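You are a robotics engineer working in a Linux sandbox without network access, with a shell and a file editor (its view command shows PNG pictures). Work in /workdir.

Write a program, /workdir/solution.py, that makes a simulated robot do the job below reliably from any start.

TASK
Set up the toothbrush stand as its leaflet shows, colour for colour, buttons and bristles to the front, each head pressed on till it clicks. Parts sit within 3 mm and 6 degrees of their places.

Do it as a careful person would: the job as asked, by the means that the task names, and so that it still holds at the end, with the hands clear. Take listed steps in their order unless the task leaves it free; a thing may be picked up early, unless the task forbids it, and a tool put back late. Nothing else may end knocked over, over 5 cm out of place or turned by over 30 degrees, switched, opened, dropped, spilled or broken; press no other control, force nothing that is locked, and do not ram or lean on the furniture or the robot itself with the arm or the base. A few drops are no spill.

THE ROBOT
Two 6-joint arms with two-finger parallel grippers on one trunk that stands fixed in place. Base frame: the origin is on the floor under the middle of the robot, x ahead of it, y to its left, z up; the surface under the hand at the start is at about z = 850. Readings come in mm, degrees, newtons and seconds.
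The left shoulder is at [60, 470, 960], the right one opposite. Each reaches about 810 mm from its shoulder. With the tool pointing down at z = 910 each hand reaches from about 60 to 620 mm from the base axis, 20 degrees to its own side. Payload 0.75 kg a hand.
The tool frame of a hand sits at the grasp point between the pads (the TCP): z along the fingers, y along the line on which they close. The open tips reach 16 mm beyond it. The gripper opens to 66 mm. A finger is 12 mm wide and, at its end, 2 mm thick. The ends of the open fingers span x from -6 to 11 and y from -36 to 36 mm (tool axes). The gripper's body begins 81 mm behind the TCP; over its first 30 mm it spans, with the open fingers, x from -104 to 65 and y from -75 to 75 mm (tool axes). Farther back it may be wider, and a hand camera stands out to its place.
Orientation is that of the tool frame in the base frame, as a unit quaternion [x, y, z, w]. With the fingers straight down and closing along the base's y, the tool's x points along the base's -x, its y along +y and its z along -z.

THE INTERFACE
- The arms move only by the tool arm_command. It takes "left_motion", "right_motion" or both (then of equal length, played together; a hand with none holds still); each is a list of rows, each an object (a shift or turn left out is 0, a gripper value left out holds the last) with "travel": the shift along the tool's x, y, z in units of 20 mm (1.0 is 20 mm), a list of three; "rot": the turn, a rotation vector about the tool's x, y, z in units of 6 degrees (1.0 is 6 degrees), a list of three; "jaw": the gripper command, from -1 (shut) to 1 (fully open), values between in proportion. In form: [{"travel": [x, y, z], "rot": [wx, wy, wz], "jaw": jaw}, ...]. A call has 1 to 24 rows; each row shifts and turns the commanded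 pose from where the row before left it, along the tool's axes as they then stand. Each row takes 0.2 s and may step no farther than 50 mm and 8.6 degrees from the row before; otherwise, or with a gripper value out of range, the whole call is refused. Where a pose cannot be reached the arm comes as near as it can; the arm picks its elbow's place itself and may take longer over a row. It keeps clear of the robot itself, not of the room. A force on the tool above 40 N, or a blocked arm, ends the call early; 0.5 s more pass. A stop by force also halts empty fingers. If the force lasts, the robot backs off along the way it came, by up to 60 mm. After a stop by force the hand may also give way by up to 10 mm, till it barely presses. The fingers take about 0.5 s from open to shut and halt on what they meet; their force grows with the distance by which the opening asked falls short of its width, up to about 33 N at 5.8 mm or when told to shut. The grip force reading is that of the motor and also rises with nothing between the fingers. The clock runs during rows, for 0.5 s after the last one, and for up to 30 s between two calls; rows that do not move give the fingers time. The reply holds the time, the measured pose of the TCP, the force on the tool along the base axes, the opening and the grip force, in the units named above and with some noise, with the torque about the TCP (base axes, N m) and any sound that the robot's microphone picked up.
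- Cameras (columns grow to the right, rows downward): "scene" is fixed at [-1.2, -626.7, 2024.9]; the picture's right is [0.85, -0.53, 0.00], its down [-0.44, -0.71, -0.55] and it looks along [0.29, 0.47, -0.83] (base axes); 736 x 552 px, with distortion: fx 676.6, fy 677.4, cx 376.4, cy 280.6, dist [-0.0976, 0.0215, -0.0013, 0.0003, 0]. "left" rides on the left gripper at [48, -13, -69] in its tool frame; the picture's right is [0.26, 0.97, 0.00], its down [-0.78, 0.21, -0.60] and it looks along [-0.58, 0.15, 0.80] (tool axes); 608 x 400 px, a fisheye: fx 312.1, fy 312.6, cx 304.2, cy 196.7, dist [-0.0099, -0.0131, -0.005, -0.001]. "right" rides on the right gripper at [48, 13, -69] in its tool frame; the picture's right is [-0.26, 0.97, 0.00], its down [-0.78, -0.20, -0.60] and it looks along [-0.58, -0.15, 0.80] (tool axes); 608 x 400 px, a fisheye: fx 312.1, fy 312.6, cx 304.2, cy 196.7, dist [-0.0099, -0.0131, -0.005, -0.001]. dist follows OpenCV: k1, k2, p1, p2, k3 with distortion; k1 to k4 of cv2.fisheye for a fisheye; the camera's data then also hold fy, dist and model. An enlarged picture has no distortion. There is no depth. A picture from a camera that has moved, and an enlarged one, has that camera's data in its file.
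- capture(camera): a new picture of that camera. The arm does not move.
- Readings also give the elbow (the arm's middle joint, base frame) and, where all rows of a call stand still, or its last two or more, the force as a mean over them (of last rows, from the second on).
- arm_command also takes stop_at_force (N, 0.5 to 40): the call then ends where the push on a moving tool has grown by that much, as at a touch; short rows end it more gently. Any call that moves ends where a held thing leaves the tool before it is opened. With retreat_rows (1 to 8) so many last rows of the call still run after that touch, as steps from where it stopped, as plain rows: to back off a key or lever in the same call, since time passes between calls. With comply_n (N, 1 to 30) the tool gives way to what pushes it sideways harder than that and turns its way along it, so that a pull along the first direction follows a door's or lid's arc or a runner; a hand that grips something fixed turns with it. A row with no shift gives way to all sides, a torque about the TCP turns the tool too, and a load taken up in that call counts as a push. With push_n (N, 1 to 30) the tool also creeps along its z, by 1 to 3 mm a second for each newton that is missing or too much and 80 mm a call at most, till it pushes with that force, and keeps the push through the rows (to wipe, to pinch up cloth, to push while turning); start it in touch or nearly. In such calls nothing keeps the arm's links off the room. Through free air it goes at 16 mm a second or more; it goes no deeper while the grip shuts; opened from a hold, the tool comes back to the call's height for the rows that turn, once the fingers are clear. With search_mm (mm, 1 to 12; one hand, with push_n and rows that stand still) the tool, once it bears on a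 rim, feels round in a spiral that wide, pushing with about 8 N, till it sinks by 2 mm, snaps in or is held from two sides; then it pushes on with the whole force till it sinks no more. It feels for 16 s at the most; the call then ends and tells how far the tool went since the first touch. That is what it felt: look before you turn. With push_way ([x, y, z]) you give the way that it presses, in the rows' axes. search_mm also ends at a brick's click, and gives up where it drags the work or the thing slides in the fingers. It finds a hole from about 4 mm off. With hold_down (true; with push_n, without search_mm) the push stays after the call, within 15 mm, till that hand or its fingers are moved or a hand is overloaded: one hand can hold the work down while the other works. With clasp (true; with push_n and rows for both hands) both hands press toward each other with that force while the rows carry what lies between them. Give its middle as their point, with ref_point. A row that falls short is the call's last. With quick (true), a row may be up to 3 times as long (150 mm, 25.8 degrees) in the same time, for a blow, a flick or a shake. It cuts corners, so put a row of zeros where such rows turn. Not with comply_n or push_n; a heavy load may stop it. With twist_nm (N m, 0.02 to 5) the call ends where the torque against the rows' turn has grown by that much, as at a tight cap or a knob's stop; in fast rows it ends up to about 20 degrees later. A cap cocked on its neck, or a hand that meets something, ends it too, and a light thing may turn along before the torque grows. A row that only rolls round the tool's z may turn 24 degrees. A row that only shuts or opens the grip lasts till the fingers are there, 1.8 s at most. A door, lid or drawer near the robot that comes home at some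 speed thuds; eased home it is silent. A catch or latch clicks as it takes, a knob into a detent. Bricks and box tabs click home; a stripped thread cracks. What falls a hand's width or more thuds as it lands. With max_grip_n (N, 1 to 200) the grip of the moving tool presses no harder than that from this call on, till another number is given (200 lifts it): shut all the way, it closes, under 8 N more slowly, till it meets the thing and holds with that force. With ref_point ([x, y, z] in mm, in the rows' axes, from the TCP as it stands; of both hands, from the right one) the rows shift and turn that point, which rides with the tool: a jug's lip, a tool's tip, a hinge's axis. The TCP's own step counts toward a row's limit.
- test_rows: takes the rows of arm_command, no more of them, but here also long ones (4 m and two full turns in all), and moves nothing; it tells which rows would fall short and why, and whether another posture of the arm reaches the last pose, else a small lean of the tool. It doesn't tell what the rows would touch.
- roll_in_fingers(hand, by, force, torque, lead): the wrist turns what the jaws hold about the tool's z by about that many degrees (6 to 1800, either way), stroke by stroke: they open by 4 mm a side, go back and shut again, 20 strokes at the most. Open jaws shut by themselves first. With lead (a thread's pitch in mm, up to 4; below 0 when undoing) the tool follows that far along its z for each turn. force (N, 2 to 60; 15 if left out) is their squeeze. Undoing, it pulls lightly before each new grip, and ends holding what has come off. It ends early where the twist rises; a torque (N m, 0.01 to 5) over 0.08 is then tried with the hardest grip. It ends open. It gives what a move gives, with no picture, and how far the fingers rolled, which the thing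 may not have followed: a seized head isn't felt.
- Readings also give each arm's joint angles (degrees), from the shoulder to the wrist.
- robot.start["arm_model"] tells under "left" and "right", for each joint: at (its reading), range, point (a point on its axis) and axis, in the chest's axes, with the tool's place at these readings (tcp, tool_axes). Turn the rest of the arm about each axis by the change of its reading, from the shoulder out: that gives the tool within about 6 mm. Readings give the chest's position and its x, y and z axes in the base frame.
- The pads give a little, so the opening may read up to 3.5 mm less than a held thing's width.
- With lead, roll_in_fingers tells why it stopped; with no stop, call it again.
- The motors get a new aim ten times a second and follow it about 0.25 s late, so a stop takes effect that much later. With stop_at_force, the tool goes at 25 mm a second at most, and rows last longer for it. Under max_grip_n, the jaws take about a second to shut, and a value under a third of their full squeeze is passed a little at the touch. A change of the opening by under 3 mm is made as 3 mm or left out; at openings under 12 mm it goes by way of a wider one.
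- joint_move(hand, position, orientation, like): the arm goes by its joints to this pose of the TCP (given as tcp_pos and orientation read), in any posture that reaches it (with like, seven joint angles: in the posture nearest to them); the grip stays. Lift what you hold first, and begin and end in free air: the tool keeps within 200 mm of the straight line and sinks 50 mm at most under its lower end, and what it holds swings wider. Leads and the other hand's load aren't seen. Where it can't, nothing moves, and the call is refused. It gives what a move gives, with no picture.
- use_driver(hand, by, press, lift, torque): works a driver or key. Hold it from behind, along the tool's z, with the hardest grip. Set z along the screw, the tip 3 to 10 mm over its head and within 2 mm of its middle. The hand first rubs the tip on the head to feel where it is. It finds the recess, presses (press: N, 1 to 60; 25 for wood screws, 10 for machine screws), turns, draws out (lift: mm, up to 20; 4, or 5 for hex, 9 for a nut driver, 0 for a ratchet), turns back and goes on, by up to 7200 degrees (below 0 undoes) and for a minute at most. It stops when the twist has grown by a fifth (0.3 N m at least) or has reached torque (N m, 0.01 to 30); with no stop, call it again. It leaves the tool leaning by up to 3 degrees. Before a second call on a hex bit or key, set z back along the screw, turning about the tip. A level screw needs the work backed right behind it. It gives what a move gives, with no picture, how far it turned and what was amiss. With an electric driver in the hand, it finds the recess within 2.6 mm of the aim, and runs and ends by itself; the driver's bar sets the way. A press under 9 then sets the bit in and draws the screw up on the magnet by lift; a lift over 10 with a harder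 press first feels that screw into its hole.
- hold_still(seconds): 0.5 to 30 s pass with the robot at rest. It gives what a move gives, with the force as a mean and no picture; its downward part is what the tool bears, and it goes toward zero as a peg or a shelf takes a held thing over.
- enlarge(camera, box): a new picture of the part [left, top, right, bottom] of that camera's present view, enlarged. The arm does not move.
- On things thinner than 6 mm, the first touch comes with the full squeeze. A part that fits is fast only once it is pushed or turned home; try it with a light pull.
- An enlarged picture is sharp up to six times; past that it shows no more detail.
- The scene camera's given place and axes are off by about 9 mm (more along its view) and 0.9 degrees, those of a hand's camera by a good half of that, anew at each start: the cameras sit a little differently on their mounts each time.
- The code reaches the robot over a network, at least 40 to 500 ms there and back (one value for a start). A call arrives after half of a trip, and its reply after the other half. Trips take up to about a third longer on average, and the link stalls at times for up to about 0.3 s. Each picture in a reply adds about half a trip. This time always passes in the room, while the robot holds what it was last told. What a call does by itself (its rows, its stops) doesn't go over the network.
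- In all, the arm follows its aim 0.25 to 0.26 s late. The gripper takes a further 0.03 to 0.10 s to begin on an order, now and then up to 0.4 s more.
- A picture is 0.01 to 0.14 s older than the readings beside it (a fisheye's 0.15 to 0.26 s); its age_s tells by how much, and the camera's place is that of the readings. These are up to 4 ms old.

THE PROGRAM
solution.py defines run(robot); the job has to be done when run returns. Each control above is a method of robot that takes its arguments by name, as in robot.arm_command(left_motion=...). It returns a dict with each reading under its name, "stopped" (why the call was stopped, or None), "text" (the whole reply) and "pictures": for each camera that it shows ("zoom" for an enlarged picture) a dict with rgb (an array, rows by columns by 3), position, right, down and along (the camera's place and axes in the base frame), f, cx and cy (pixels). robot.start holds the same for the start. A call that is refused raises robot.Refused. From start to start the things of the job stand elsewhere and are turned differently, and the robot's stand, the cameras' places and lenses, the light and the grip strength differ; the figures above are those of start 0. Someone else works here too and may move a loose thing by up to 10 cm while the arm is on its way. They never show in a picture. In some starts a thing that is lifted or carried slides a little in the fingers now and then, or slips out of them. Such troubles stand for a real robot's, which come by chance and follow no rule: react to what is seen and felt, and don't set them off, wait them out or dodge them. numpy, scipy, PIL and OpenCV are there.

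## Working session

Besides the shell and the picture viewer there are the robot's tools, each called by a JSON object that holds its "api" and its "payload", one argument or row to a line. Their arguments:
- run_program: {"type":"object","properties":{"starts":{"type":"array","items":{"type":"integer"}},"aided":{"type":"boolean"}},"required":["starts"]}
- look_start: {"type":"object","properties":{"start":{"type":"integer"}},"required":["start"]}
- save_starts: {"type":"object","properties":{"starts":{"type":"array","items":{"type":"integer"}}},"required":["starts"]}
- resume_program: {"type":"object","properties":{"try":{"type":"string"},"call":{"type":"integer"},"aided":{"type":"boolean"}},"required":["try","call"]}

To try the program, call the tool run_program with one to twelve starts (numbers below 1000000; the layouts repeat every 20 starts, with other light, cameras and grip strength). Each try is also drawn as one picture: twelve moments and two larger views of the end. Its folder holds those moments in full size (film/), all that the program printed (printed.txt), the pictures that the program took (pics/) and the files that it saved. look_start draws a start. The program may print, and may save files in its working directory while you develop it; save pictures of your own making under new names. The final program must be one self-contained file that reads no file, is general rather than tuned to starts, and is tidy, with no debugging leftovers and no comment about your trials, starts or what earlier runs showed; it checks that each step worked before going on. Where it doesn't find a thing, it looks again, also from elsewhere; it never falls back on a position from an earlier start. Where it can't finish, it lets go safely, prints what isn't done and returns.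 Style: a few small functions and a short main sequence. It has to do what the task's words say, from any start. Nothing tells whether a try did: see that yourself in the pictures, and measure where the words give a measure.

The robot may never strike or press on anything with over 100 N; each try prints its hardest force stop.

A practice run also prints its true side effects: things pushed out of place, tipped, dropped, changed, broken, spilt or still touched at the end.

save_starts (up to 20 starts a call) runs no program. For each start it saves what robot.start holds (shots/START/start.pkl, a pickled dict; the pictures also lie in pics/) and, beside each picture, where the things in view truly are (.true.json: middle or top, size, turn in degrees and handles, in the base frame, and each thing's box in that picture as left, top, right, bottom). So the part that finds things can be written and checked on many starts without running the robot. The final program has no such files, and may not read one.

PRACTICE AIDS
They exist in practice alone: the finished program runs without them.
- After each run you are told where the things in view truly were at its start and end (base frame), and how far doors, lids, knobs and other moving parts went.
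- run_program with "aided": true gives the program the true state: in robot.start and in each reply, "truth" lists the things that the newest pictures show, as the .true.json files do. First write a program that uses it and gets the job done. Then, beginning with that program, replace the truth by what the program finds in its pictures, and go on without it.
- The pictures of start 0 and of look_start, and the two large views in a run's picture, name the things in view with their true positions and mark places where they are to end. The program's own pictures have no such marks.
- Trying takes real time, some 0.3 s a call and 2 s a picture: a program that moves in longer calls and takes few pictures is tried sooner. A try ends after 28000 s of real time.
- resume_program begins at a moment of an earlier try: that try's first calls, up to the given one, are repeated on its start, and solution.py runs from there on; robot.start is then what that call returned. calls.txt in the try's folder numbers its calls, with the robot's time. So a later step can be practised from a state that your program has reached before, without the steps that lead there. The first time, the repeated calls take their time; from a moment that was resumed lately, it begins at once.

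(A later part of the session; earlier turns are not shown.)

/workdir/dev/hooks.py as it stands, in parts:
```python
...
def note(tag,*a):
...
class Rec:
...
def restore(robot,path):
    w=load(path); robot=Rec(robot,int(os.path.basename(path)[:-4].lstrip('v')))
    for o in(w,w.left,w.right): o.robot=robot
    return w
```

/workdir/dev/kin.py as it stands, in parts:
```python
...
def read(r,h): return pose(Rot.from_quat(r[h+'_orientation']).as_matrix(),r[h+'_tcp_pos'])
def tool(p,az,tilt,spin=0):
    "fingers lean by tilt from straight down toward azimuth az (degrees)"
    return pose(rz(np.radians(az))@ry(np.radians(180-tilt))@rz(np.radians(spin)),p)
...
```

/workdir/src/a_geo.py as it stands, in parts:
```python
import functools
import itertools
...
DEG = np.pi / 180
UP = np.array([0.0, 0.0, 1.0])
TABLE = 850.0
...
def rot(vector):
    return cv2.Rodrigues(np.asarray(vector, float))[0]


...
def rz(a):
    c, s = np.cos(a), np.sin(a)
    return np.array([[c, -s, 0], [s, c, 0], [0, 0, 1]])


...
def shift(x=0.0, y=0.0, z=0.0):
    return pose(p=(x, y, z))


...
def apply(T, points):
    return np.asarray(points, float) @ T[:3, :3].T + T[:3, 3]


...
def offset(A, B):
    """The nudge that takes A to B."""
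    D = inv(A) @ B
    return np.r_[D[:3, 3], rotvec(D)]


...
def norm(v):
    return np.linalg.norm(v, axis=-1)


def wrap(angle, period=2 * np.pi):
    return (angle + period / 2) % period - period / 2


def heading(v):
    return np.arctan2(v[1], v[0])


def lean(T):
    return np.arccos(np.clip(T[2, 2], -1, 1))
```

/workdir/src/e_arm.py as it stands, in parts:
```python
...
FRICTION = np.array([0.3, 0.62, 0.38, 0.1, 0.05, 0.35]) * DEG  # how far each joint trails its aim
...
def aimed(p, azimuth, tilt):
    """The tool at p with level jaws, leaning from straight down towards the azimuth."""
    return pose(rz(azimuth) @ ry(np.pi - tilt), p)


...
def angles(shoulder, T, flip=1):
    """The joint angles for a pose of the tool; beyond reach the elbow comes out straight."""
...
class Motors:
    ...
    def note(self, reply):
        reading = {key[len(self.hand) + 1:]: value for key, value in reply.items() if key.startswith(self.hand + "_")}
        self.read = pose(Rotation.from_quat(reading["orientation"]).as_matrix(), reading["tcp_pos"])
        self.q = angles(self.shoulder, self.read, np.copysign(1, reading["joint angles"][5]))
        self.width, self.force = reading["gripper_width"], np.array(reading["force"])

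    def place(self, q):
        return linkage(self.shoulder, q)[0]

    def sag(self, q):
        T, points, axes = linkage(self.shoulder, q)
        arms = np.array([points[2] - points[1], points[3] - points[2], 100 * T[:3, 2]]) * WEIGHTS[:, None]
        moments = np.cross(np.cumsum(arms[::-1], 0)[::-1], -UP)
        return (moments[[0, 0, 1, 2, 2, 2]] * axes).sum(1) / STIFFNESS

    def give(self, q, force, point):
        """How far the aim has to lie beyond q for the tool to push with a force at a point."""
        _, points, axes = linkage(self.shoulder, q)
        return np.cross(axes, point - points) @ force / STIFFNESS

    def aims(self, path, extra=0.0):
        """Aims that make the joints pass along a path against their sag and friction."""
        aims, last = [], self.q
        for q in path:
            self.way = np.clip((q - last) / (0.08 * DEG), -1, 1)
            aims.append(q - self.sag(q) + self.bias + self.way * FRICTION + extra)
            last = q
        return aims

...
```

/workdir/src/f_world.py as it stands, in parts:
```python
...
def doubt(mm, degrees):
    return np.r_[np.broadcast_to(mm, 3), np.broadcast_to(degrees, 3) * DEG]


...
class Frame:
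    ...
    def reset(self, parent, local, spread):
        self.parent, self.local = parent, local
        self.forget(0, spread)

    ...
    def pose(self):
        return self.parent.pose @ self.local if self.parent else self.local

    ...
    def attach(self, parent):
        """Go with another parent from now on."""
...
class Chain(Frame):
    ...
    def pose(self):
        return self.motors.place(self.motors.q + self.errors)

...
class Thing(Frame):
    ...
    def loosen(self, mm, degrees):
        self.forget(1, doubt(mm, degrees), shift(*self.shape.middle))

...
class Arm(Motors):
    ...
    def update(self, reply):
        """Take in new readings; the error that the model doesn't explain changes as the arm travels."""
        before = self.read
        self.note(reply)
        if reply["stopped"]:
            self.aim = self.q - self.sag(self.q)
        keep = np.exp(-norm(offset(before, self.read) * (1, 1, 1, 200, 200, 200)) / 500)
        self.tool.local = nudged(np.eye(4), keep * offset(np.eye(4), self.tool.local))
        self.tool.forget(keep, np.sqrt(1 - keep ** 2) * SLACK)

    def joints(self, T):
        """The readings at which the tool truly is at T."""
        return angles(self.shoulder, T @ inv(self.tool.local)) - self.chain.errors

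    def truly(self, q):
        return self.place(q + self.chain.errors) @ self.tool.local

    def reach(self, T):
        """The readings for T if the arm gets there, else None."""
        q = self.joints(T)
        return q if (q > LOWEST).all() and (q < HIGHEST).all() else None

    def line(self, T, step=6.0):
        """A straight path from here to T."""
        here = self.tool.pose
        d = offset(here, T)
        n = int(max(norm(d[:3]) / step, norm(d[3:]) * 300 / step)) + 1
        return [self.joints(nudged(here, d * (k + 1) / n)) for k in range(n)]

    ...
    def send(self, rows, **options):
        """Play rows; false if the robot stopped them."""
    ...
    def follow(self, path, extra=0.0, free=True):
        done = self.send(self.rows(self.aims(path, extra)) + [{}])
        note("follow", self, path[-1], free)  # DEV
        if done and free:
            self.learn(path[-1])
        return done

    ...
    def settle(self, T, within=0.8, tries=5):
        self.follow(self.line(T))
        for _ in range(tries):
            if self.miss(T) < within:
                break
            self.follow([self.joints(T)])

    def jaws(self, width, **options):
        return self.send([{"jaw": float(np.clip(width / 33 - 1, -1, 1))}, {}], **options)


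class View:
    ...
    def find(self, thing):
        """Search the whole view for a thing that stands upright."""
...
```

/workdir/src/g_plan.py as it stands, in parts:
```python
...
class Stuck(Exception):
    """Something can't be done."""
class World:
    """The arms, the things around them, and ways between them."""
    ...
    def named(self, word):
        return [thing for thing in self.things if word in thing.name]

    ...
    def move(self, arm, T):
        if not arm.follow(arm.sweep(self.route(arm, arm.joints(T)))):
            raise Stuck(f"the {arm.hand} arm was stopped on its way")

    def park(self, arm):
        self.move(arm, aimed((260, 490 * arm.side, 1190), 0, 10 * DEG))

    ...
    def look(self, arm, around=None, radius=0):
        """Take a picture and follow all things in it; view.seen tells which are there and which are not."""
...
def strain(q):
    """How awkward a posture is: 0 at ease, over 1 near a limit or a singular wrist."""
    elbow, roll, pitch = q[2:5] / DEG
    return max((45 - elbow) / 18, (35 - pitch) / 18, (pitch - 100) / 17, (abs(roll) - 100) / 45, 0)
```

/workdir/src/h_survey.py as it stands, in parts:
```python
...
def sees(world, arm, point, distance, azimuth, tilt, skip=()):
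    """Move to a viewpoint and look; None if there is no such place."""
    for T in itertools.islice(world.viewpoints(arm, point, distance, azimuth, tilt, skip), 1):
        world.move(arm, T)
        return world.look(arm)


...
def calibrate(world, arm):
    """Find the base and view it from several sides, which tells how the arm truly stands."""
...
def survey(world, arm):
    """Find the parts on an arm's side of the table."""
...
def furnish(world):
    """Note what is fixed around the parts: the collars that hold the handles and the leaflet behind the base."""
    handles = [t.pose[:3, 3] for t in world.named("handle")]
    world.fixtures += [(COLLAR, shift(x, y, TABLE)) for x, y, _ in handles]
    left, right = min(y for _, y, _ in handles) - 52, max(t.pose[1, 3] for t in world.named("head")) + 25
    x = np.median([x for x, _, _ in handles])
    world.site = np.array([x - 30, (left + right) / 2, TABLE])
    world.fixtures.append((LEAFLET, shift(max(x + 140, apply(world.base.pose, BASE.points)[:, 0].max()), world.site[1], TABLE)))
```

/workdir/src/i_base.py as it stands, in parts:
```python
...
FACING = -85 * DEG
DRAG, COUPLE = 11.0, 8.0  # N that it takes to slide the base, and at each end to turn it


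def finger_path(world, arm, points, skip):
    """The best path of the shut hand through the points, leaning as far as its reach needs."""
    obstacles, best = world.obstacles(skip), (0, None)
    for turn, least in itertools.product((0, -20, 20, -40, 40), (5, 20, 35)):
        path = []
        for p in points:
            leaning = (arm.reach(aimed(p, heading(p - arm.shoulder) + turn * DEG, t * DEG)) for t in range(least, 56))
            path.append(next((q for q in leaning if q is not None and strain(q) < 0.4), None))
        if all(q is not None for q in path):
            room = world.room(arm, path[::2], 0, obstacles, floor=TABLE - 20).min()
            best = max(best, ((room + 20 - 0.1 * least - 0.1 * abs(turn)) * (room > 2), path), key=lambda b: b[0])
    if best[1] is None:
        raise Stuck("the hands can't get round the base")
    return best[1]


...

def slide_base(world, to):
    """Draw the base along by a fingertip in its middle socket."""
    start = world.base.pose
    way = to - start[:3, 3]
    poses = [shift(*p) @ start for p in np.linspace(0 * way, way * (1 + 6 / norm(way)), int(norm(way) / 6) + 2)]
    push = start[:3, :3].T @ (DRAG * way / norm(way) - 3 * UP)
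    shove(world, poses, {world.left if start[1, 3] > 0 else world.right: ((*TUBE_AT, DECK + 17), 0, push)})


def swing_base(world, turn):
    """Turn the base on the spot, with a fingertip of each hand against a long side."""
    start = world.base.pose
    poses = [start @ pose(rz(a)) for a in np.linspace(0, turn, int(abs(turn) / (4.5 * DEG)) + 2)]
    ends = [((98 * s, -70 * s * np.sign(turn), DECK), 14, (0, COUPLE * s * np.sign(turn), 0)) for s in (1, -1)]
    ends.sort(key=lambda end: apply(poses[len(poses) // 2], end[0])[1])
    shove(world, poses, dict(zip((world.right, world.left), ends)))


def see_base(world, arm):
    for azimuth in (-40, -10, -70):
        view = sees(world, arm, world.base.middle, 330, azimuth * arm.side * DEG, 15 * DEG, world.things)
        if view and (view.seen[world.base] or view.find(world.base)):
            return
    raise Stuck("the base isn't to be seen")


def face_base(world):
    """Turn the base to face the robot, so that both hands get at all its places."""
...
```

```bash
cd /workdir; export OMP_NUM_THREADS=1 OPENBLAS_NUM_THREADS=1; python - <<'E'
p='/workdir/src/e_arm.py'; s=open(p).read()
s=s.replace('''        self.q = angles(self.shoulder, self.read, np.copysign(1, reading["joint angles"][5]))
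''','''        self.posture = reading["joint angles"]
        self.q = angles(self.shoulder, self.read, np.copysign(1, self.posture[5]))
''')
open(p,'w').write(s)
p='/workdir/src/f_world.py'; s=open(p).read()
s=s.replace('''        if reply["stopped"]:
            self.aim = self.q - self.sag(self.q)
        keep =''','''        keep =''').replace('''            if reply["stopped"]:
                return False
        return True
''','''            if reply["stopped"]:
                self.rest()
                return False
        return True

    def rest(self):
        """After a stop, tell the arm outright to stay where it is, so that its aim is known again."""
        self.aim = self.q - self.sag(self.q)
        T = self.place(self.aim)
        with contextlib.suppress(self.robot.Refused):
            self.update(self.robot.joint_move(hand=self.hand, position=T[:3, 3].tolist(), like=list(self.posture),
                                              orientation=Rotation.from_matrix(T[:3, :3]).as_quat().tolist()))
            note("rest", self.read[:3, 3] - self.place(self.aim + self.sag(self.aim))[:3, 3])  # DEV
''')
open(p,'w').write(s)
p='/workdir/src/a_geo.py'; s=open(p).read()
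s=s.replace('import functools','import contextlib\nimport functools')
open(p,'w').write(s)
p='/workdir/src/i_base.py'; s=open(p).read()
i=s.index('def finger_path'); j=s.index('def slide_base')
s=s[:i]+'''def finger_path(world, arm, points, ways, skip):
    """The best path of the shut hand through the points: the tip leads along the ways, so that it doesn't ride up."""
    obstacles, best = world.obstacles(skip), (0, None)
    for lead, turn in itertools.product((24, 12, 0), (0, -25, 25, -50, 50)):
        path = []
        for p, way in zip(points, ways):
            R = rot(np.cross(way, UP) * lead * DEG)
            leaning = (arm.reach(pose(R, p) @ aimed(0, heading(p - arm.shoulder) + turn * DEG, t * DEG)) for t in range(5, 56))
            path.append(next((q for q in leaning if q is not None and strain(q) < 0.4), None))
        if all(q is not None for q in path):
            room = world.room(arm, path[::2], 0, obstacles, floor=TABLE - 20).min()
            leads = np.mean([min(arm.place(q)[:3, 2] @ way, 0.45) for q, way in zip(path, ways)])
            best = max(best, ((min(room, 15) + 30 * (1 + leads) - 0.05 * abs(turn)) * (room > 2), path), key=lambda b: b[0])
    if best[1] is None:
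        raise Stuck("the hands can't get round the base")
    return best[1]


def together(world, aims):
    """The arms pass through their aims in step."""
    rows = {arm: arm.rows(aims[arm]) for arm in aims}
    count = max(map(len, rows.values())) + 1
    for first in range(0, count, 24):
        reply = world.robot.arm_command(**{arm.hand + "_motion": (r + [{}] * count)[first:min(first + 24, count)]
                                           for arm, r in rows.items()})
        for arm in aims:
            arm.update(reply)
            note("at", arm.hand, arm.tool.pose[:3, 3], arm.force)  # DEV
            if reply["stopped"]:
                arm.rest()
        if reply["stopped"]:
            break


def shove(world, poses, fingers, force):
    """Push the base through the poses. Each arm has its fingertip's place on the base, its way, and how far it stands off."""
    base, paths = world.base, {}
    shares = [0, 0, 0, 0.5] + [1] * (len(poses) + 2) + [0, 0]
    poses = poses[:1] * 4 + poses + poses[-1:] * 4
    for arm, (at, way, off) in fingers.items():
        points, ways = np.array([apply(T, at) for T in poses]), np.array([T[:3, :3] @ way for T in poses])
        points[[0, 1, -2, -1]] -= off * ways[[0, 1, -2, -1]]
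        points[[0, -1]] += 45 * UP
        path = finger_path(world, arm, points, ways, [t for t in world.things if t is base or t.placed])
        paths[arm] = path, [arm.give(q, k * force * (w - 0.35 * UP), p) for q, k, w, p in zip(path, shares, ways, points)]
    for arm, (path, _) in paths.items():
        arm.jaws(0)
        world.move(arm, arm.truly(path[0]))
    for arm, (path, _) in paths.items():
        arm.follow(arm.line(arm.truly(path[1])), free=False)
    together(world, {arm: np.add(arm.aims(path[2:]), pushes[2:]) for arm, (path, pushes) in paths.items()})
    base.reset(None, poses[-1], doubt((10, 10, 0.3), (0.1, 0.1, 8)))
    for arm in paths:
        arm.follow(arm.line(shift(z=60) @ arm.tool.pose, 20))
        arm.jaws(66)
        if arm is not list(paths)[-1]:
            world.park(arm)
    see_base(world, arm)
    world.park(arm)


'''+s[j:]
i=s.index('def slide_base'); j=s.index('def see_base')
s=s[:i]+'''def slide_base(world, to):
    """Draw the base along by a fingertip in its middle socket."""
    start = world.base.pose
    length = norm(to - start[:3, 3])
    way = (to - start[:3, 3]) / length
    poses = [shift(*way * s) @ start for s in np.linspace(0, length + 6, int(length / 6) + 2)]
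    arm = world.left if start[1, 3] > 0 else world.right
    shove(world, poses, {arm: ((*TUBE_AT, DECK + 17), way @ start[:3, :3], 0)}, DRAG)


def swing_base(world, turn):
    """Turn the base on the spot, with a fingertip of each hand against a long side."""
    poses = [world.base.pose @ pose(rz(a)) for a in np.linspace(0, turn, int(abs(turn) / (4.5 * DEG)) + 2)]
    ends = [((98 * s, -70 * s * np.sign(turn), DECK - 1), (0, s * np.sign(turn), 0), 14) for s in (1, -1)]
    ends.sort(key=lambda end: apply(poses[len(poses) // 2], end[0])[1])
    shove(world, poses, dict(zip((world.right, world.left), ends)), COUPLE)


'''+s[j:]
s=s.replace("DRAG, COUPLE = 11.0, 8.0","DRAG, COUPLE = 11.0, 9.0")
open(p,'w').write(s)
p='/workdir/src/h_survey.py'; s=open(p).read()
s=s.replace('- 52, max(t.pose[1, 3] for t in world.named("head")) + 25','- 46, max(t.pose[1, 3] for t in world.named("head")) + 42')
open(p,'w').write(s)
E
cat > solution.py <<'E'
import os; os.environ['OMP_NUM_THREADS']=os.environ['OPENBLAS_NUM_THREADS']='1'
import sys; sys.path[:0]=['/workdir/dev','/workdir/src']
import hooks
from i_base import *
def run(robot):
    robot=hooks.Rec(robot); w=World(robot)
    w.park(w.left)
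    for arm in (w.right,w.left):
        calibrate(w,arm); survey(w,arm); w.park(arm)
    print([t.name for t in w.things if not t.known])
    furnish(w); note('mark',w,'surveyed')
    face_base(w); note('mark',w,'faced')
E
cat > dev/lg.sh <<'E'
#!/bin/bash
# lg.sh RUN pattern
for d in /workdir/runs/$1*; do echo "== $(basename $d) $(tail -1 $d/printed.txt | cut -c1-150)"; grep -E "$2" $d/log.txt | cut -c1-${3:-170}; done
E
chmod +x dev/lg.sh
```

```text
(no output)
```

{"api": "run_program", "payload": {
  "starts": [4,13,2]
}}

```text
start 4: the program crashed; ended at 320 s after 113 calls; force stops 3, the hardest at 40 N; side effects: none; picture: runs/021_start4/film.png
truly, at the start (base frame, mm): toothbrush stand base middle [444.0, -1.0, 869.0], turned 111.0 degrees; brush holder bar middle [360.0, 281.0, 864.0], turned -89.0 degrees; white toothbrush handle middle [434.0, 273.0, 937.0], turned -64.0 degrees; blue ring middle [512.0, 206.0, 865.0], turned -89.0 degrees; bristle cover middle [397.0, -409.0, 867.0], turned -27.0 degrees; black toothbrush handle middle [436.0, 205.0, 937.0], turned -119.0 degrees; yellow ring middle [509.0, 342.0, 865.0], turned -89.0 degrees; bristle cover middle [545.0, -213.0, 867.0], turned -149.0 degrees; pink toothbrush handle middle [433.0, 341.0, 937.0], turned -79.0 degrees; green ring middle [510.0, 274.0, 865.0], turned -89.0 degrees; bristle cover middle [457.0, -405.0, 867.0], turned -172.0 degrees; rinse cup middle [453.0, -223.0, 895.0], turned -54.0 degrees; mint toothpaste tube middle [568.0, -333.0, 917.0], turned -144.0 degrees; purple floss box middle [496.0, -360.0, 879.0], turned 26.0 degrees; sonic brush head middle [373.0, -231.0, 893.0], turned -107.0 degrees; sonic brush head middle [376.0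, -292.0, 893.0], turned -72.0 degrees
truly, at the end (base frame, mm): toothbrush stand base middle [447.0, -15.0, 869.0], turned -154.0 degrees; brush holder bar middle [360.0, 281.0, 864.0], turned -89.0 degrees; white toothbrush handle middle [434.0, 273.0, 937.0], turned -64.0 degrees; blue ring middle [512.0, 206.0, 865.0], turned -89.0 degrees; bristle cover middle [397.0, -409.0, 867.0], turned -27.0 degrees; black toothbrush handle middle [436.0, 205.0, 937.0], turned -119.0 degrees; yellow ring middle [509.0, 342.0, 865.0], turned -89.0 degrees; bristle cover middle [545.0, -213.0, 867.0], turned -149.0 degrees; pink toothbrush handle middle [433.0, 341.0, 937.0], turned -79.0 degrees; green ring middle [510.0, 274.0, 865.0], turned -89.0 degrees; bristle cover middle [457.0, -405.0, 867.0], turned -172.0 degrees; rinse cup middle [453.0, -223.0, 895.0], turned -54.0 degrees; mint toothpaste tube middle [568.0, -333.0, 917.0], turned -144.0 degrees; purple floss box middle [496.0, -360.0, 879.0], turned 26.0 degrees; sonic brush head middle [373.0, -231.0, 893.0], turned -107.0 degrees; sonic brush head middle [376.0, -292.0, 893.0], turned -72.0 degrees
[]
Traceback (most recent call last):
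  File "solution.py", line 12, in run
    face_base(w); note('mark',w,'faced')
    ~~~~~~~~~^^^
  File "/workdir/src/i_base.py", line 107, in face_base
    swing_base(world, turn if abs(turn) < 90 * DEG else turn - np.sign(turn) * 65 * DEG)
    ~~~~~~~~~~^^^^^^^^^^^^^^^^^^^^^^^^^^^^^^^^^^^^^^^^^^^^^^^^^^^^^^^^^^^^^^^^^^^^^^^^^^
  File "/workdir/src/i_base.py", line 85, in swing_base
    shove(world, poses, dict(zip((world.right, world.left), ends)), COUPLE)
    ~~~~~^^^^^^^^^^^^^^^^^^^^^^^^^^^^^^^^^^^^^^^^^^^^^^^^^^^^^^^^^^^^^^^^^^
  File "/workdir/src/i_base.py", line 52, in shove
    path = finger_path(world, arm, points, ways, [t for t in world.things if t is base or t.placed])
  File "/workdir/src/i_base.py", line 23, in finger_path
    raise Stuck("the hands can't get round the base")
g_plan.Stuck: the hands can't get round the base

start 13: the program crashed; ended at 118 s after 48 calls; force stops 0; side effects: none; picture: runs/021_start13/film.png
truly, at the start (base frame, mm): toothbrush stand base middle [429.0, -38.0, 869.0], turned -27.0 degrees; brush holder bar middle [364.0, 283.0, 864.0], turned -92.0 degrees; white toothbrush handle middle [437.0, 270.0, 937.0], turned -67.0 degrees; blue ring middle [510.0, 199.0, 865.0], turned -92.0 degrees; bristle cover middle [477.0, -228.0, 867.0], turned -97.0 degrees; black toothbrush handle middle [434.0, 202.0, 937.0], turned -122.0 degrees; yellow ring middle [516.0, 335.0, 865.0], turned -92.0 degrees; bristle cover middle [476.0, -291.0, 867.0], turned 134.0 degrees; pink toothbrush handle middle [440.0, 338.0, 937.0], turned -82.0 degrees; green ring middle [513.0, 267.0, 865.0], turned -92.0 degrees; bristle cover middle [458.0, -395.0, 867.0], turned -98.0 degrees; rinse cup middle [550.0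, -250.0, 895.0], turned 174.0 degrees; mint toothpaste tube middle [527.0, -388.0, 917.0], turned -38.0 degrees; purple floss box middle [422.0, -340.0, 879.0], turned -21.0 degrees; sonic brush head middle [373.0, -222.0, 893.0], turned -113.0 degrees; sonic brush head middle [370.0, -283.0, 893.0], turned -78.0 degrees
truly, at the end (base frame, mm): toothbrush stand base middle [389.0, -78.0, 869.0], turned -56.0 degrees; brush holder bar middle [364.0, 283.0, 864.0], turned -92.0 degrees; white toothbrush handle middle [437.0, 270.0, 937.0], turned -67.0 degrees; blue ring middle [510.0, 199.0, 865.0], turned -92.0 degrees; bristle cover middle [452.0, -249.0, 867.0], turned -91.0 degrees; black toothbrush handle middle [434.0, 202.0, 937.0], turned -122.0 degrees; yellow ring middle [516.0, 335.0, 865.0], turned -92.0 degrees; bristle cover middle [459.0, -311.0, 867.0], turned 141.0 degrees; pink toothbrush handle middle [440.0, 338.0, 937.0], turned -82.0 degrees; green ring middle [513.0, 267.0, 865.0], turned -92.0 degrees; bristle cover middle [453.0, -417.0, 867.0], turned -91.0 degrees; rinse cup middle [526.0, -263.0, 895.0], turned -180.0 degrees; mint toothpaste tube middle [520.0, -403.0, 917.0], turned -31.0 degrees; purple floss box middle [410.0, -367.0, 879.0], turned -14.0 degrees; sonic brush head middle [347.0, -257.0, 893.0], turned -106.0 degrees; sonic brush head middle [351.0, -318.0, 893.0], turned -70.0 degrees
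[]
Traceback (most recent call last):
  File "solution.py", line 12, in run
    face_base(w); note('mark',w,'faced')
    ~~~~~~~~~^^^
  File "/workdir/src/i_base.py", line 107, in face_base
    swing_base(world, turn if abs(turn) < 90 * DEG else turn - np.sign(turn) * 65 * DEG)
    ~~~~~~~~~~^^^^^^^^^^^^^^^^^^^^^^^^^^^^^^^^^^^^^^^^^^^^^^^^^^^^^^^^^^^^^^^^^^^^^^^^^^
  File "/workdir/src/i_base.py", line 85, in swing_base
    shove(world, poses, dict(zip((world.right, world.left), ends)), COUPLE)
    ~~~~~^^^^^^^^^^^^^^^^^^^^^^^^^^^^^^^^^^^^^^^^^^^^^^^^^^^^^^^^^^^^^^^^^^
  File "/workdir/src/i_base.py", line 66, in shove
    see_base(world, arm)
    ~~~~~~~~^^^^^^^^^^^^
  File "/workdir/src/i_base.py", line 93, in see_base
    raise Stuck("the base isn't to be seen")
g_plan.Stuck: the base isn't to be seen

start 2: the program crashed; ended at 136 s after 53 calls; force stops 0; side effects: none; picture: runs/021_start2/film.png
truly, at the start (base frame, mm): toothbrush stand base middle [453.0, 38.0, 869.0], turned -6.0 degrees; brush holder bar middle [411.0, 382.0, 864.0], turned -85.0 degrees; white toothbrush handle middle [485.0, 378.0, 937.0], turned -60.0 degrees; blue ring middle [566.0, 316.0, 865.0], turned -85.0 degrees; bristle cover middle [580.0, -297.0, 867.0], turned 93.0 degrees; black toothbrush handle middle [491.0, 310.0, 937.0], turned -115.0 degrees; yellow ring middle [555.0, 452.0, 865.0], turned -85.0 degrees; bristle cover middle [464.0, -152.0, 867.0], turned 105.0 degrees; pink toothbrush handle middle [480.0, 446.0, 937.0], turned -75.0 degrees; green ring middle [561.0, 384.0, 865.0], turned -85.0 degrees; bristle cover middle [451.0, -313.0, 867.0], turned -64.0 degrees; rinse cup middle [532.0, -104.0, 895.0], turned -30.0 degrees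; mint toothpaste tube middle [506.0, -205.0, 917.0], turned -158.0 degrees; purple floss box middle [520.0, -263.0, 879.0], turned -102.0 degrees; sonic brush head middle [414.0, -118.0, 893.0], turned -104.0 degrees; sonic brush head middle [420.0, -179.0, 893.0], turned -69.0 degrees
truly, at the end (base frame, mm): toothbrush stand base middle [459.0, 82.0, 869.0], turned -6.0 degrees; brush holder bar middle [411.0, 382.0, 864.0], turned -85.0 degrees; white toothbrush handle middle [485.0, 378.0, 937.0], turned -60.0 degrees; blue ring middle [566.0, 316.0, 865.0], turned -85.0 degrees; bristle cover middle [580.0, -297.0, 867.0], turned 93.0 degrees; black toothbrush handle middle [491.0, 310.0, 937.0], turned -115.0 degrees; yellow ring middle [555.0, 452.0, 865.0], turned -85.0 degrees; bristle cover middle [464.0, -152.0, 867.0], turned 105.0 degrees; pink toothbrush handle middle [480.0, 446.0, 937.0], turned -75.0 degrees; green ring middle [561.0, 384.0, 865.0], turned -85.0 degrees; bristle cover middle [451.0, -313.0, 867.0], turned -64.0 degrees; rinse cup middle [532.0, -104.0, 895.0], turned -30.0 degrees; mint toothpaste tube middle [506.0, -205.0, 917.0], turned -158.0 degrees; sonic brush head middle [414.0, -118.0, 893.0], turned -104.0 degrees; sonic brush head middle [420.0, -179.0, 893.0], turned -69.0 degrees; sonic brush head middle [426.0, -239.0, 893.0], turned -44.0 degrees
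['cup']
Traceback (most recent call last):
  File "solution.py", line 12, in run
    face_base(w); note('mark',w,'faced')
    ~~~~~~~~~^^^
  File "/workdir/src/i_base.py", line 107, in face_base
    swing_base(world, turn if abs(turn) < 90 * DEG else turn - np.sign(turn) * 65 * DEG)
    ~~~~~~~~~~^^^^^^^^^^^^^^^^^^^^^^^^^^^^^^^^^^^^^^^^^^^^^^^^^^^^^^^^^^^^^^^^^^^^^^^^^^
  File "/workdir/src/i_base.py", line 85, in swing_base
    shove(world, poses, dict(zip((world.right, world.left), ends)), COUPLE)
    ~~~~~^^^^^^^^^^^^^^^^^^^^^^^^^^^^^^^^^^^^^^^^^^^^^^^^^^^^^^^^^^^^^^^^^^
  File "/workdir/src/i_base.py", line 52, in shove
    path = finger_path(world, arm, points, ways, [t for t in world.things if t is base or t.placed])
  File "/workdir/src/i_base.py", line 23, in finger_path
    raise Stuck("the hands can't get round the base")
g_plan.Stuck: the hands can't get round the base
```

```bash
cd /workdir; dev/lg.sh 021 "base \[|!!|MARK|rest"
```

```text
== 021_start13 g_plan.Stuck: the base isn't to be seen
[31] MARK surveyed cpu 9
[31] base [426.8 -41.  850. ] [410.6 -19.6 850. ] -57.89817603707221
== 021_start2 g_plan.Stuck: the hands can't get round the base
[43] MARK surveyed cpu 9
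[43] base [454.3  33.8 849.9] [456.5  88.9 850. ] -77.91006769218625
[53] base [461.1  76.2 850.1] [456.5  88.9 850. ] -78.90049739931067
== 021_start4 g_plan.Stuck: the hands can't get round the base
[31] MARK surveyed cpu 8
[31] base [447.4  -0.8 849.9] [406.2 -15.1 850. ] 164.14775045821608
[41] base [426.9 -17.3 849.9] [406.2 -15.1 850. ] 167.80919150772516
[49] !! arm_command stopped in row 12 (right hand): the force on the tool passed its limit at 40 N (the readings are from after the stop); the commanded pose is now the m
[50] rest [-0.8 -0.2  0.6]
[51] rest [2.9 0.3 0.4]
[60] base [427.3  -9.7 850. ] [406.2 -15.1 850. ] 143.80533572219116
[68] !! arm_command stopped in row 11 (right hand): the force on the tool passed its limit at 40 N (the readings are from after the stop); the commanded pose is now the m
[69] rest [-0.9  1.  -0.7]
[70] rest [1.1 1.1 0.1]
[78] base [433.5  -4.3 850. ] [406.2 -15.1 850. ] 124.69389155238568
[85] !! arm_command stopped in row 14 (right hand): the force on the tool passed its limit at 40 N (the readings are from after the stop); the commanded pose is now the m
[86] rest [0.5 0.4 1. ]
[87] rest [ 0.2  1.3 -0.3]
[96] base [441.9  -7.8 850.1] [406.2 -15.1 850. ] 91.54941425917747
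[113] base [450.1 -14.6 850.1] [406.2 -15.1 850. ] 68.41201380555417
```

```bash
cd /workdir
cat > solution.py <<'E'
import os; os.environ['OMP_NUM_THREADS']=os.environ['OPENBLAS_NUM_THREADS']='1'
import sys; sys.path[:0]=['/workdir/dev','/workdir/src']
import hooks
from i_base import *
def run(robot):
    w=hooks.restore(robot,'/workdir/runs/018_start4/st/46.pkl'); arm=w.left; base=w.base
    B=base.pose; H=inv(B)@arm.tool.pose; L0=base.local
    def lift(q,f=7.5): return arm.give(q,f*UP,arm.place(q)[:3,3])
    q=arm.joints(shift(z=3)@B@H); arm.follow([q]*2,lift(q),free=False)
    poses=[shift(*(w.site+(20,12,0)-B[:3,3])*k/32+3*UP)@B@pose(rz(k*2.5*DEG)) for k in range(33)]
    for k in range(1,33,8):
        path=[arm.joints(T@H) for T in poses[k:k+8]]
        ok=arm.send(arm.rows([a+lift(q) for a,q in zip(arm.aims(path),path)])+[{}]); note('follow',arm,path[-1],False)
        base.loosen(3,(2,2,8)); w.look(arm); note('base',base.pose[:3,3],heading(base.pose[:,0])/DEG,heading(poses[k+7][:,0])/DEG,lean(base.pose)/DEG,'slip',offset(inv(L0),inv(base.local))/doubt(1,1))
        if not ok: return
    arm.follow([arm.joints(shift(z=-3)@poses[-1]@H)]*2,free=False)
    arm.jaws(54); base.attach(None); base.loosen(4,4)
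    arm.follow(arm.line(shift(0,0,50)@arm.tool.pose)); w.look(arm)
E
```

```text
(no output)
```

{"api": "resume_program", "payload": {
  "try": "018_start4",
  "call": 46
}}

```text
start 4: the program ran to its end; ended at 126 s after 10 calls; force stops 0; side effects: none; picture: runs/022_start4/film.png
truly, at the start (base frame, mm): toothbrush stand base middle [444.0, -1.0, 869.0], turned 111.0 degrees; brush holder bar middle [360.0, 281.0, 864.0], turned -89.0 degrees; white toothbrush handle middle [434.0, 273.0, 937.0], turned -64.0 degrees; blue ring middle [512.0, 206.0, 865.0], turned -89.0 degrees; bristle cover middle [397.0, -409.0, 867.0], turned -27.0 degrees; black toothbrush handle middle [436.0, 205.0, 937.0], turned -119.0 degrees; yellow ring middle [509.0, 342.0, 865.0], turned -89.0 degrees; bristle cover middle [545.0, -213.0, 867.0], turned -149.0 degrees; pink toothbrush handle middle [433.0, 341.0, 937.0], turned -79.0 degrees; green ring middle [510.0, 274.0, 865.0], turned -89.0 degrees; bristle cover middle [457.0, -405.0, 867.0], turned -172.0 degrees; rinse cup middle [453.0, -223.0, 895.0], turned -54.0 degrees; mint toothpaste tube middle [568.0, -333.0, 917.0], turned -144.0 degrees; purple floss box middle [496.0, -360.0, 879.0], turned 26.0 degrees; sonic brush head middle [373.0, -231.0, 893.0], turned -107.0 degrees; sonic brush head middle [376.0, -292.0, 893.0], turned -72.0 degrees
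truly, at the end (base frame, mm): toothbrush stand base middle [404.0, 0.0, 869.0], turned 145.0 degrees; brush holder bar middle [360.0, 281.0, 864.0], turned -89.0 degrees; white toothbrush handle middle [434.0, 273.0, 937.0], turned -64.0 degrees; blue ring middle [512.0, 206.0, 865.0], turned -89.0 degrees; bristle cover middle [397.0, -409.0, 867.0], turned -27.0 degrees; black toothbrush handle middle [436.0, 205.0, 937.0], turned -119.0 degrees; yellow ring middle [509.0, 342.0, 865.0], turned -89.0 degrees; bristle cover middle [545.0, -213.0, 867.0], turned -149.0 degrees; pink toothbrush handle middle [433.0, 341.0, 937.0], turned -79.0 degrees; green ring middle [510.0, 274.0, 865.0], turned -89.0 degrees; bristle cover middle [457.0, -405.0, 867.0], turned -172.0 degrees; rinse cup middle [453.0, -223.0, 895.0], turned -54.0 degrees; mint toothpaste tube middle [568.0, -333.0, 917.0], turned -144.0 degrees; purple floss box middle [496.0, -360.0, 879.0], turned 26.0 degrees; sonic brush head middle [373.0, -231.0, 893.0], turned -107.0 degrees; sonic brush head middle [376.0, -292.0, 893.0], turned -72.0 degrees
```

```bash
cd /workdir; dev/lg.sh 022 "." 150
```

```text
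== 022_start4 
[47]   go [473.   9. 895.] miss [-0.3  0.2 -2.7] dq [-0.04  0.15  0.19  0.08 -0.21  0.12] F [ -6.   5. -10.] w 38.1 contact
[48]   go [462.  15. 895.] miss [ 4.4 -0.1 -2.4] dq [ 0.31  0.66 -0.63 -0.18 -0.25  0.56] F [ 9. -7. -5.] w 38.8 contact
[49] view 1 l base .57/.74/s.5/z1 tube .77/.85/s1.0/z0 cove .99/.73/s1.0/z0
[49] base [445.3  -5.1 848.4] 123.73048400904888 130.88969877746095 1.1081245333916931 slip [ 1.2 -0.9 -4.1 -4.8  0.3 -5.5]
[50]   go [448.  18. 895.] miss [ 7.5  1.7 -1. ] dq [ 0.54  0.6  -0.71  0.54 -0.27 -0.24] F [ 9. -7. -8.] w 38.8 contact
[51] view 2 l base .80/.74/s.4/z5
[51] base [432.6   3.6 850.8] 133.47186755145447 150.88961161295975 0.7078556803395957 slip [ -5.4   1.9   2.   -8.9  -0.7 -15.6]
[52]   go [432.  17. 895.] miss [6.  2.4 0.6] dq [ 0.4   0.26 -0.4   0.93  0.04 -0.27] F [-3.  8. -6.] w 37.4 contact
[53] view 3 l base .73/.74/s.4/z4
[53] base [414.7   1.  849.9] 143.01968636918815 170.8896333326213 0.6647047759456488 slip [-10.1   4.1   1.8 -14.6   0.  -24.1]
[54] !! arm_command stopped in row 6 (left hand): the held thing left the tool; the commanded pose is now the measured one
[55] rest [-0.3  0.7 -0. ]
[55]   go [416.  13. 895.] miss [ 7.9 -2.1 15. ] dq [ 1.22 -2.41  1.89 -0.94 -4.37  7.32] F [-2.  3. -1.] w 0.0 contact
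[56] view 4 l base .37/.82/s.4/z5 tube .78/.76/s.8/z1 cove .93/.51/s.6/z1 blueR .72/.40/s1.0/z1 greeR .90/.65/s.4/z1
[56] base [407.  -14.3 864.7] 155.88898011847658 -169.11024622569803 2.1266784959888243 slip [-10.1   4.2   1.7 -14.6   0.  -24.2]
```

```bash
cd /workdir
cat > src/i_base.py <<'E'
from h_survey import *  # DEV

# ---------------------------------------------------------------- facing the base towards the robot

FACING = -85 * DEG
DRAG = 9.0  # N that it takes to slide the base
PLAY = 15 * DEG  # how far the open fingers turn in its pockets before the base follows


def fork(flip, tilt, lead=0.0):
    """The open hand in the base's axes, a finger in the tube's socket and one in the floss pocket."""
    hand = aimed((-34, 0, 0), flip * np.pi / 2, tilt * DEG) @ shift(-5, 0, -16)
    return pose(rz(lead), (66, TUBE_AT[1], DECK + 2)) @ hand


def base_stroke(world, poses, leads):
    """The arm and hold that take the base farthest through the poses, and that arm's path."""
    obstacles, best = world.obstacles([t for t in world.things if t is world.base or t.placed]), (0, None)
    for arm, flip, tilt in itertools.product((world.left, world.right), (1, -1), (8, 16, 24, 32, 38)):
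        above = shift(z=45) @ poses[0] @ fork(flip, tilt)
        path = [arm.reach(T) for T in [above] + [T @ fork(flip, tilt, lead) for T, lead in zip(poses, leads)]]
        path = list(itertools.takewhile(lambda q: q is not None and strain(q) < 0.8
                                        and world.room(arm, [q], 66, obstacles)[0] > 10, path))
        best = max(best, (len(path) - 0.12 * tilt, (arm, flip, tilt, path)), key=lambda b: b[0])
    if best[0] < 1:
        raise Stuck("the base's pockets are out of reach")
    return best[1]


def shove_base(world, to, turn):
    """Slide the base to a place and turn it there, as far as one hold allows."""
    base, start = world.base, world.base.pose
    way = to - start[:3, 3]
    slide = [shift(*way * s) @ start for s in np.linspace(0, 1, int(norm(way) / 8) + 2)]
    swing = [slide[-1] @ pose(rz(a)) for a in np.linspace(0, turn, int(abs(turn) / (4 * DEG)) + 1)[1:]]
    leads = [0] * len(slide) + [np.sign(turn) * PLAY * min(k / 3, 1) for k in range(len(swing))]
    arm, flip, tilt, path = base_stroke(world, slide + swing, leads)
    note("stroke", arm.hand, flip, tilt, len(path) - 1, len(slide), len(swing))  # DEV
    arm.jaws(66)
    world.move(arm, arm.truly(path[0]))
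    for height in (16, 0):
        world.look(arm)
        arm.settle(shift(z=height) @ base.pose @ fork(flip, tilt), 1.2, 3)
    drag = DRAG * way / (norm(way) + 10)
    pushes = [arm.give(q, drag * (k < len(slide)) - 2 * UP, arm.place(q)[:3, 3]) for k, q in enumerate(path[1:])]
    arm.follow(path[1:] + path[-1:], pushes + pushes[-1:], free=False)
    base.reset(None, (slide + swing)[len(path) - 2], doubt((8, 8, 0.3), (0.1, 0.1, 6)))
    arm.follow(arm.line(base.pose @ fork(flip, tilt)), free=False)
    arm.follow(arm.line(shift(z=50) @ arm.tool.pose, 12))
    see_base(world, arm)
    world.park(arm)


def see_base(world, arm):
    for azimuth in (-40, -10, -70):
        view = sees(world, arm, world.base.middle, 330, azimuth * arm.side * DEG, 15 * DEG, world.things)
        if view and (view.seen[world.base] or view.find(world.base)):
            return
    raise Stuck("the base isn't to be seen")


def face_base(world):
    """Turn the base to face the robot, so that both hands get at all its places."""
    for _ in range(8):
        base = world.base.pose
        turn = wrap(FACING - heading(base[:, 0]))
        note("base", base[:3, 3], world.site, turn / DEG)  # DEV
        if abs(turn) < 12 * DEG and norm(base[:3, 3] - world.site) < 25:
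            return
        shove_base(world, world.site + (10 * (abs(turn) > 12 * DEG), 0, 0), turn)
E
python - <<'E'
p='/workdir/src/e_arm.py'; s=open(p).read()
s=s.replace('''self.way * FRICTION + extra)
            last = q
        return aims''','''self.way * FRICTION)
            last = q
        return np.add(aims, extra)''')
open(p,'w').write(s)
E
cat > solution.py <<'E'
import os; os.environ['OMP_NUM_THREADS']=os.environ['OPENBLAS_NUM_THREADS']='1'
import sys; sys.path[:0]=['/workdir/dev','/workdir/src']
import hooks
from i_base import *
def run(robot):
    w=hooks.restore(robot,'/workdir/runs/021_start4/st/31.pkl')
    face_base(w); note('mark',w,'faced')
E
```

```text
(no output)
```

{"api": "resume_program", "payload": {
  "try": "021_start4",
  "call": 31
}}

```text
start 4: the program ran to its end; ended at 244 s after 60 calls; force stops 0; side effects: none; picture: runs/023_start4/film.png
truly, at the start (base frame, mm): toothbrush stand base middle [444.0, -1.0, 869.0], turned 111.0 degrees; brush holder bar middle [360.0, 281.0, 864.0], turned -89.0 degrees; white toothbrush handle middle [434.0, 273.0, 937.0], turned -64.0 degrees; blue ring middle [512.0, 206.0, 865.0], turned -89.0 degrees; bristle cover middle [397.0, -409.0, 867.0], turned -27.0 degrees; black toothbrush handle middle [436.0, 205.0, 937.0], turned -119.0 degrees; yellow ring middle [509.0, 342.0, 865.0], turned -89.0 degrees; bristle cover middle [545.0, -213.0, 867.0], turned -149.0 degrees; pink toothbrush handle middle [433.0, 341.0, 937.0], turned -79.0 degrees; green ring middle [510.0, 274.0, 865.0], turned -89.0 degrees; bristle cover middle [457.0, -405.0, 867.0], turned -172.0 degrees; rinse cup middle [453.0, -223.0, 895.0], turned -54.0 degrees; mint toothpaste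 tube middle [568.0, -333.0, 917.0], turned -144.0 degrees; purple floss box middle [496.0, -360.0, 879.0], turned 26.0 degrees; sonic brush head middle [373.0, -231.0, 893.0], turned -107.0 degrees; sonic brush head middle [376.0, -292.0, 893.0], turned -72.0 degrees
truly, at the end (base frame, mm): toothbrush stand base middle [406.0, -13.0, 869.0], turned -86.0 degrees; brush holder bar middle [360.0, 281.0, 864.0], turned -89.0 degrees; white toothbrush handle middle [434.0, 273.0, 937.0], turned -64.0 degrees; blue ring middle [512.0, 206.0, 865.0], turned -89.0 degrees; bristle cover middle [397.0, -409.0, 867.0], turned -27.0 degrees; black toothbrush handle middle [436.0, 205.0, 937.0], turned -119.0 degrees; yellow ring middle [509.0, 342.0, 865.0], turned -89.0 degrees; bristle cover middle [545.0, -213.0, 867.0], turned -149.0 degrees; pink toothbrush handle middle [433.0, 341.0, 937.0], turned -79.0 degrees; green ring middle [510.0, 274.0, 865.0], turned -89.0 degrees; bristle cover middle [457.0, -405.0, 867.0], turned -172.0 degrees; rinse cup middle [453.0, -223.0, 895.0], turned -54.0 degrees; mint toothpaste tube middle [568.0, -333.0, 917.0], turned -144.0 degrees; purple floss box middle [496.0, -360.0, 879.0], turned 26.0 degrees; sonic brush head middle [373.0, -231.0, 893.0], turned -107.0 degrees; sonic brush head middle [376.0, -292.0, 893.0], turned -72.0 degrees
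```

```bash
cd /workdir; dev/lg.sh 023 "base \[|!!|MARK|rest|stroke|contact" 150
```

```text
== 023_start4 
[31] base [447.4  -0.8 849.9] [406.2 -15.1 850. ] 164.14775045821608
[31] stroke right -1 32 38 6 41
[45]   go [369. -30. 895.] miss [ 26.7 -10.4  13.1] dq [-2.94 -0.99 -0.94  0.38 -1.03  0.13] F [11.  6.  9.] w 66.1 contact
[46]   go [376. -34. 894.] miss [12.8 -3.3 13.7] dq [-1.46 -1.02 -0.61  0.83 -0.29 -0.37] F [10.  5.  9.] w 66.1 contact
[51] base [403.8 -25.4 849.9] [406.2 -15.1 850. ] 136.9004498668072
[51] stroke right -1 16 38 4 34
[66]   go [378. -57. 894.] miss [ 6.9 -1.   0.9] dq [-0.66 -0.48  0.52  0.01 -1.42  0.7 ] F [4. 4. 3.] w 66.1 contact
[67]   go [386. -55. 894.] miss [-2.  -0.7 -0.4] dq [ 0.12 -0.47  1.   -0.04 -0.38 -0.21] F [3. 3. 2.] w 66.1 contact
[72] base [377.4 -39.8 850. ] [406.2 -15.1 850. ] 105.34291876258384
[72] stroke right -1 8 33 7 26
[85]   go [376. -58. 893.] miss [-1.3  4.2  7.4] dq [ 0.15 -0.49 -0.56  0.68  0.12  2.6 ] F [-2.  4.  9.] w 65.1 contact
[86]   go [384. -55. 893.] miss [-3.1  3.6  4.1] dq [ 0.43 -0.48  0.06  0.23 -0.18  0.29] F [-4. -3.  4.] w 66.1 contact
[91] base [409.5 -12.7 850. ] [406.2 -15.1 850. ] 0.11394381653620728
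[91] MARK faced cpu 6
```

```bash
cd /workdir; sed -n '/^\[5[3-9]\]/,/^\[66\]/p' runs/023_start4/log.txt | cut -c1-130; ls runs/023_start4/st | tr '\n' ' '
cat > solution.py <<'E'
import os; os.environ['OMP_NUM_THREADS']=os.environ['OPENBLAS_NUM_THREADS']='1'
import sys; sys.path[:0]=['/workdir/dev','/workdir/src']
import hooks
from i_base import *
def run(robot):
    w=hooks.restore(robot,'/workdir/runs/023_start4/st/v51.pkl'); w.look(w.right); w.park(w.right)
    f0=Arm.follow
    def follow(arm,path,extra=0.0,free=True):
        if len(path)<25 or free: return f0(arm,path,extra,free)
        w.look(arm)
        for k in range(0,20,4):
            f0(arm,path[k:k+4],extra[k:k+4],False); w.base.loosen((5,5,0),(0,0,8)); w.look(arm); note('base',w.base.pose[:3,3],heading(w.base.pose[:,0])/DEG,'tips',apply(inv(w.base.pose)@arm.tool.pose,[(2.3,34,16.5),(2.3,-34,16.5)]).ravel())
        raise SystemExit
    Arm.follow=follow
    try: face_base(w)
    except SystemExit: pass
E
```

```text
[54]   go [399.  12. 935.] miss [ 0.8 -1.6 -2.1] dq [-0.17  0.56 -0.73  0.04  0.97  0.28] F [-3. -2. -1.] w 66.1 
[55] view 4 r ?base .73/.81/s.9/z1 ?base .72/.81/s.9/z1 ?base .72/.81/s.9/z1 ?base .32/.87/s.9/z1 base .86/.86/s.6/z1 blueR .62/.2
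[56]   go [401.  14. 906.] miss [-0.3 -1.  -1.1] dq [-0.1   0.3  -0.42  0.21  0.73 -0.15] F [0. 0. 3.] w 66.1 
[57]   go [401.  14. 906.] miss [ 0.1 -1.6 -3.5] dq [-0.11  0.31  0.02  0.05  0.24 -0.12] F [5. 7. 0.] w 66.1 
[58]   go [401.  14. 906.] miss [-0.6 -1.4 -2.9] dq [-0.04  0.23  0.06  0.03  0.29 -0.04] F [ 0. -0. -3.] w 66.1 
[59]   go [401.  14. 906.] miss [ 0.3  0.1 -1.1] dq [-0.01  0.18 -0.14 -0.04  0.03  0.01] F [ 3.  4. -1.] w 66.1 
[60] view 5 r base .84/.84/s.5/z1 blueR .56/.37/s1.0/z0 greeR .50/.67/s1.0/z0
[61]   go [401.  14. 890.] miss [-0.4  0.2  3. ] dq [ 0.05 -0.33  0.06 -0.02  0.07 -0.02] F [0. 2. 2.] w 66.1 
[62]   go [401.  14. 890.] miss [-0.2  0.3  1.7] dq [ 0.05 -0.2   0.08 -0.03 -0.07  0.13] F [-2. -5.  0.] w 66.1 
[63]   go [401.  14. 890.] miss [-0.5  0.7  1.6] dq [ 0.   -0.18  0.06  0.26 -0.1   0.  ] F [-2. -1.  1.] w 66.1 
[64]   go [401.  14. 890.] miss [-0.   0.3  1.5] dq [ 0.03 -0.17  0.06 -0.02 -0.1   0.07] F [-3. -5.  0.] w 66.1 
[66]   go [378. -57. 894.] miss [ 6.9 -1.   0.9] dq [-0.66 -0.48  0.52  0.01 -1.42  0.7 ] F [4. 4. 3.] w 66.1 contact
91.pkl p35.pkl p39.pkl p50.pkl p55.pkl p60.pkl p71.pkl p76.pkl p81.pkl p90.pkl v35.pkl v39.pkl v50.pkl v55.pkl v60.pkl v71.pkl v76.pkl v81.pkl v90.pkl 
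```

{"api": "resume_program", "payload": {
  "try": "023_start4",
  "call": 51
}}

```text
start 4: the program crashed; ended at 139 s after 0 calls; force stops 0; side effects: none; picture: runs/024_start4/film.png
truly, at the start (base frame, mm): toothbrush stand base middle [444.0, -1.0, 869.0], turned 111.0 degrees; brush holder bar middle [360.0, 281.0, 864.0], turned -89.0 degrees; white toothbrush handle middle [434.0, 273.0, 937.0], turned -64.0 degrees; blue ring middle [512.0, 206.0, 865.0], turned -89.0 degrees; bristle cover middle [397.0, -409.0, 867.0], turned -27.0 degrees; black toothbrush handle middle [436.0, 205.0, 937.0], turned -119.0 degrees; yellow ring middle [509.0, 342.0, 865.0], turned -89.0 degrees; bristle cover middle [545.0, -213.0, 867.0], turned -149.0 degrees; pink toothbrush handle middle [433.0, 341.0, 937.0], turned -79.0 degrees; green ring middle [510.0, 274.0, 865.0], turned -89.0 degrees; bristle cover middle [457.0, -405.0, 867.0], turned -172.0 degrees; rinse cup middle [453.0, -223.0, 895.0], turned -54.0 degrees; mint toothpaste tube middle [568.0, -333.0, 917.0], turned -144.0 degrees; purple floss box middle [496.0, -360.0, 879.0], turned 26.0 degrees; sonic brush head middle [373.0, -231.0, 893.0], turned -107.0 degrees; sonic brush head middle [376.0, -292.0, 893.0], turned -72.0 degrees
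truly, at the end (base frame, mm): toothbrush stand base middle [401.0, -25.0, 869.0], turned 138.0 degrees; brush holder bar middle [360.0, 281.0, 864.0], turned -89.0 degrees; white toothbrush handle middle [434.0, 273.0, 937.0], turned -64.0 degrees; blue ring middle [512.0, 206.0, 865.0], turned -89.0 degrees; bristle cover middle [397.0, -409.0, 867.0], turned -27.0 degrees; black toothbrush handle middle [436.0, 205.0, 937.0], turned -119.0 degrees; yellow ring middle [509.0, 342.0, 865.0], turned -89.0 degrees; bristle cover middle [545.0, -213.0, 867.0], turned -149.0 degrees; pink toothbrush handle middle [433.0, 341.0, 937.0], turned -79.0 degrees; green ring middle [510.0, 274.0, 865.0], turned -89.0 degrees; bristle cover middle [457.0, -405.0, 867.0], turned -172.0 degrees; rinse cup middle [453.0, -223.0, 895.0], turned -54.0 degrees; mint toothpaste tube middle [568.0, -333.0, 917.0], turned -144.0 degrees; purple floss box middle [496.0, -360.0, 879.0], turned 26.0 degrees; sonic brush head middle [373.0, -231.0, 893.0], turned -107.0 degrees; sonic brush head middle [376.0, -292.0, 893.0], turned -72.0 degrees
Traceback (most recent call last):
  File "solution.py", line 6, in run
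    w=hooks.restore(robot,'/workdir/runs/023_start4/st/v51.pkl'); w.look(w.right); w.park(w.right)
  File "/workdir/dev/hooks.py", line 79, in restore
    w=load(path); robot=Rec(robot,int(os.path.basename(path)[:-4].lstrip('v')))
  File "/workdir/dev/hooks.py", line 53, in load
    w=Loader(open(path,'rb')).load()
             ~~~~^^^^^^^^^^^
FileNotFoundError: [Errno 2] No such file or directory: '/workdir/runs/023_start4/st/v51.pkl'
```

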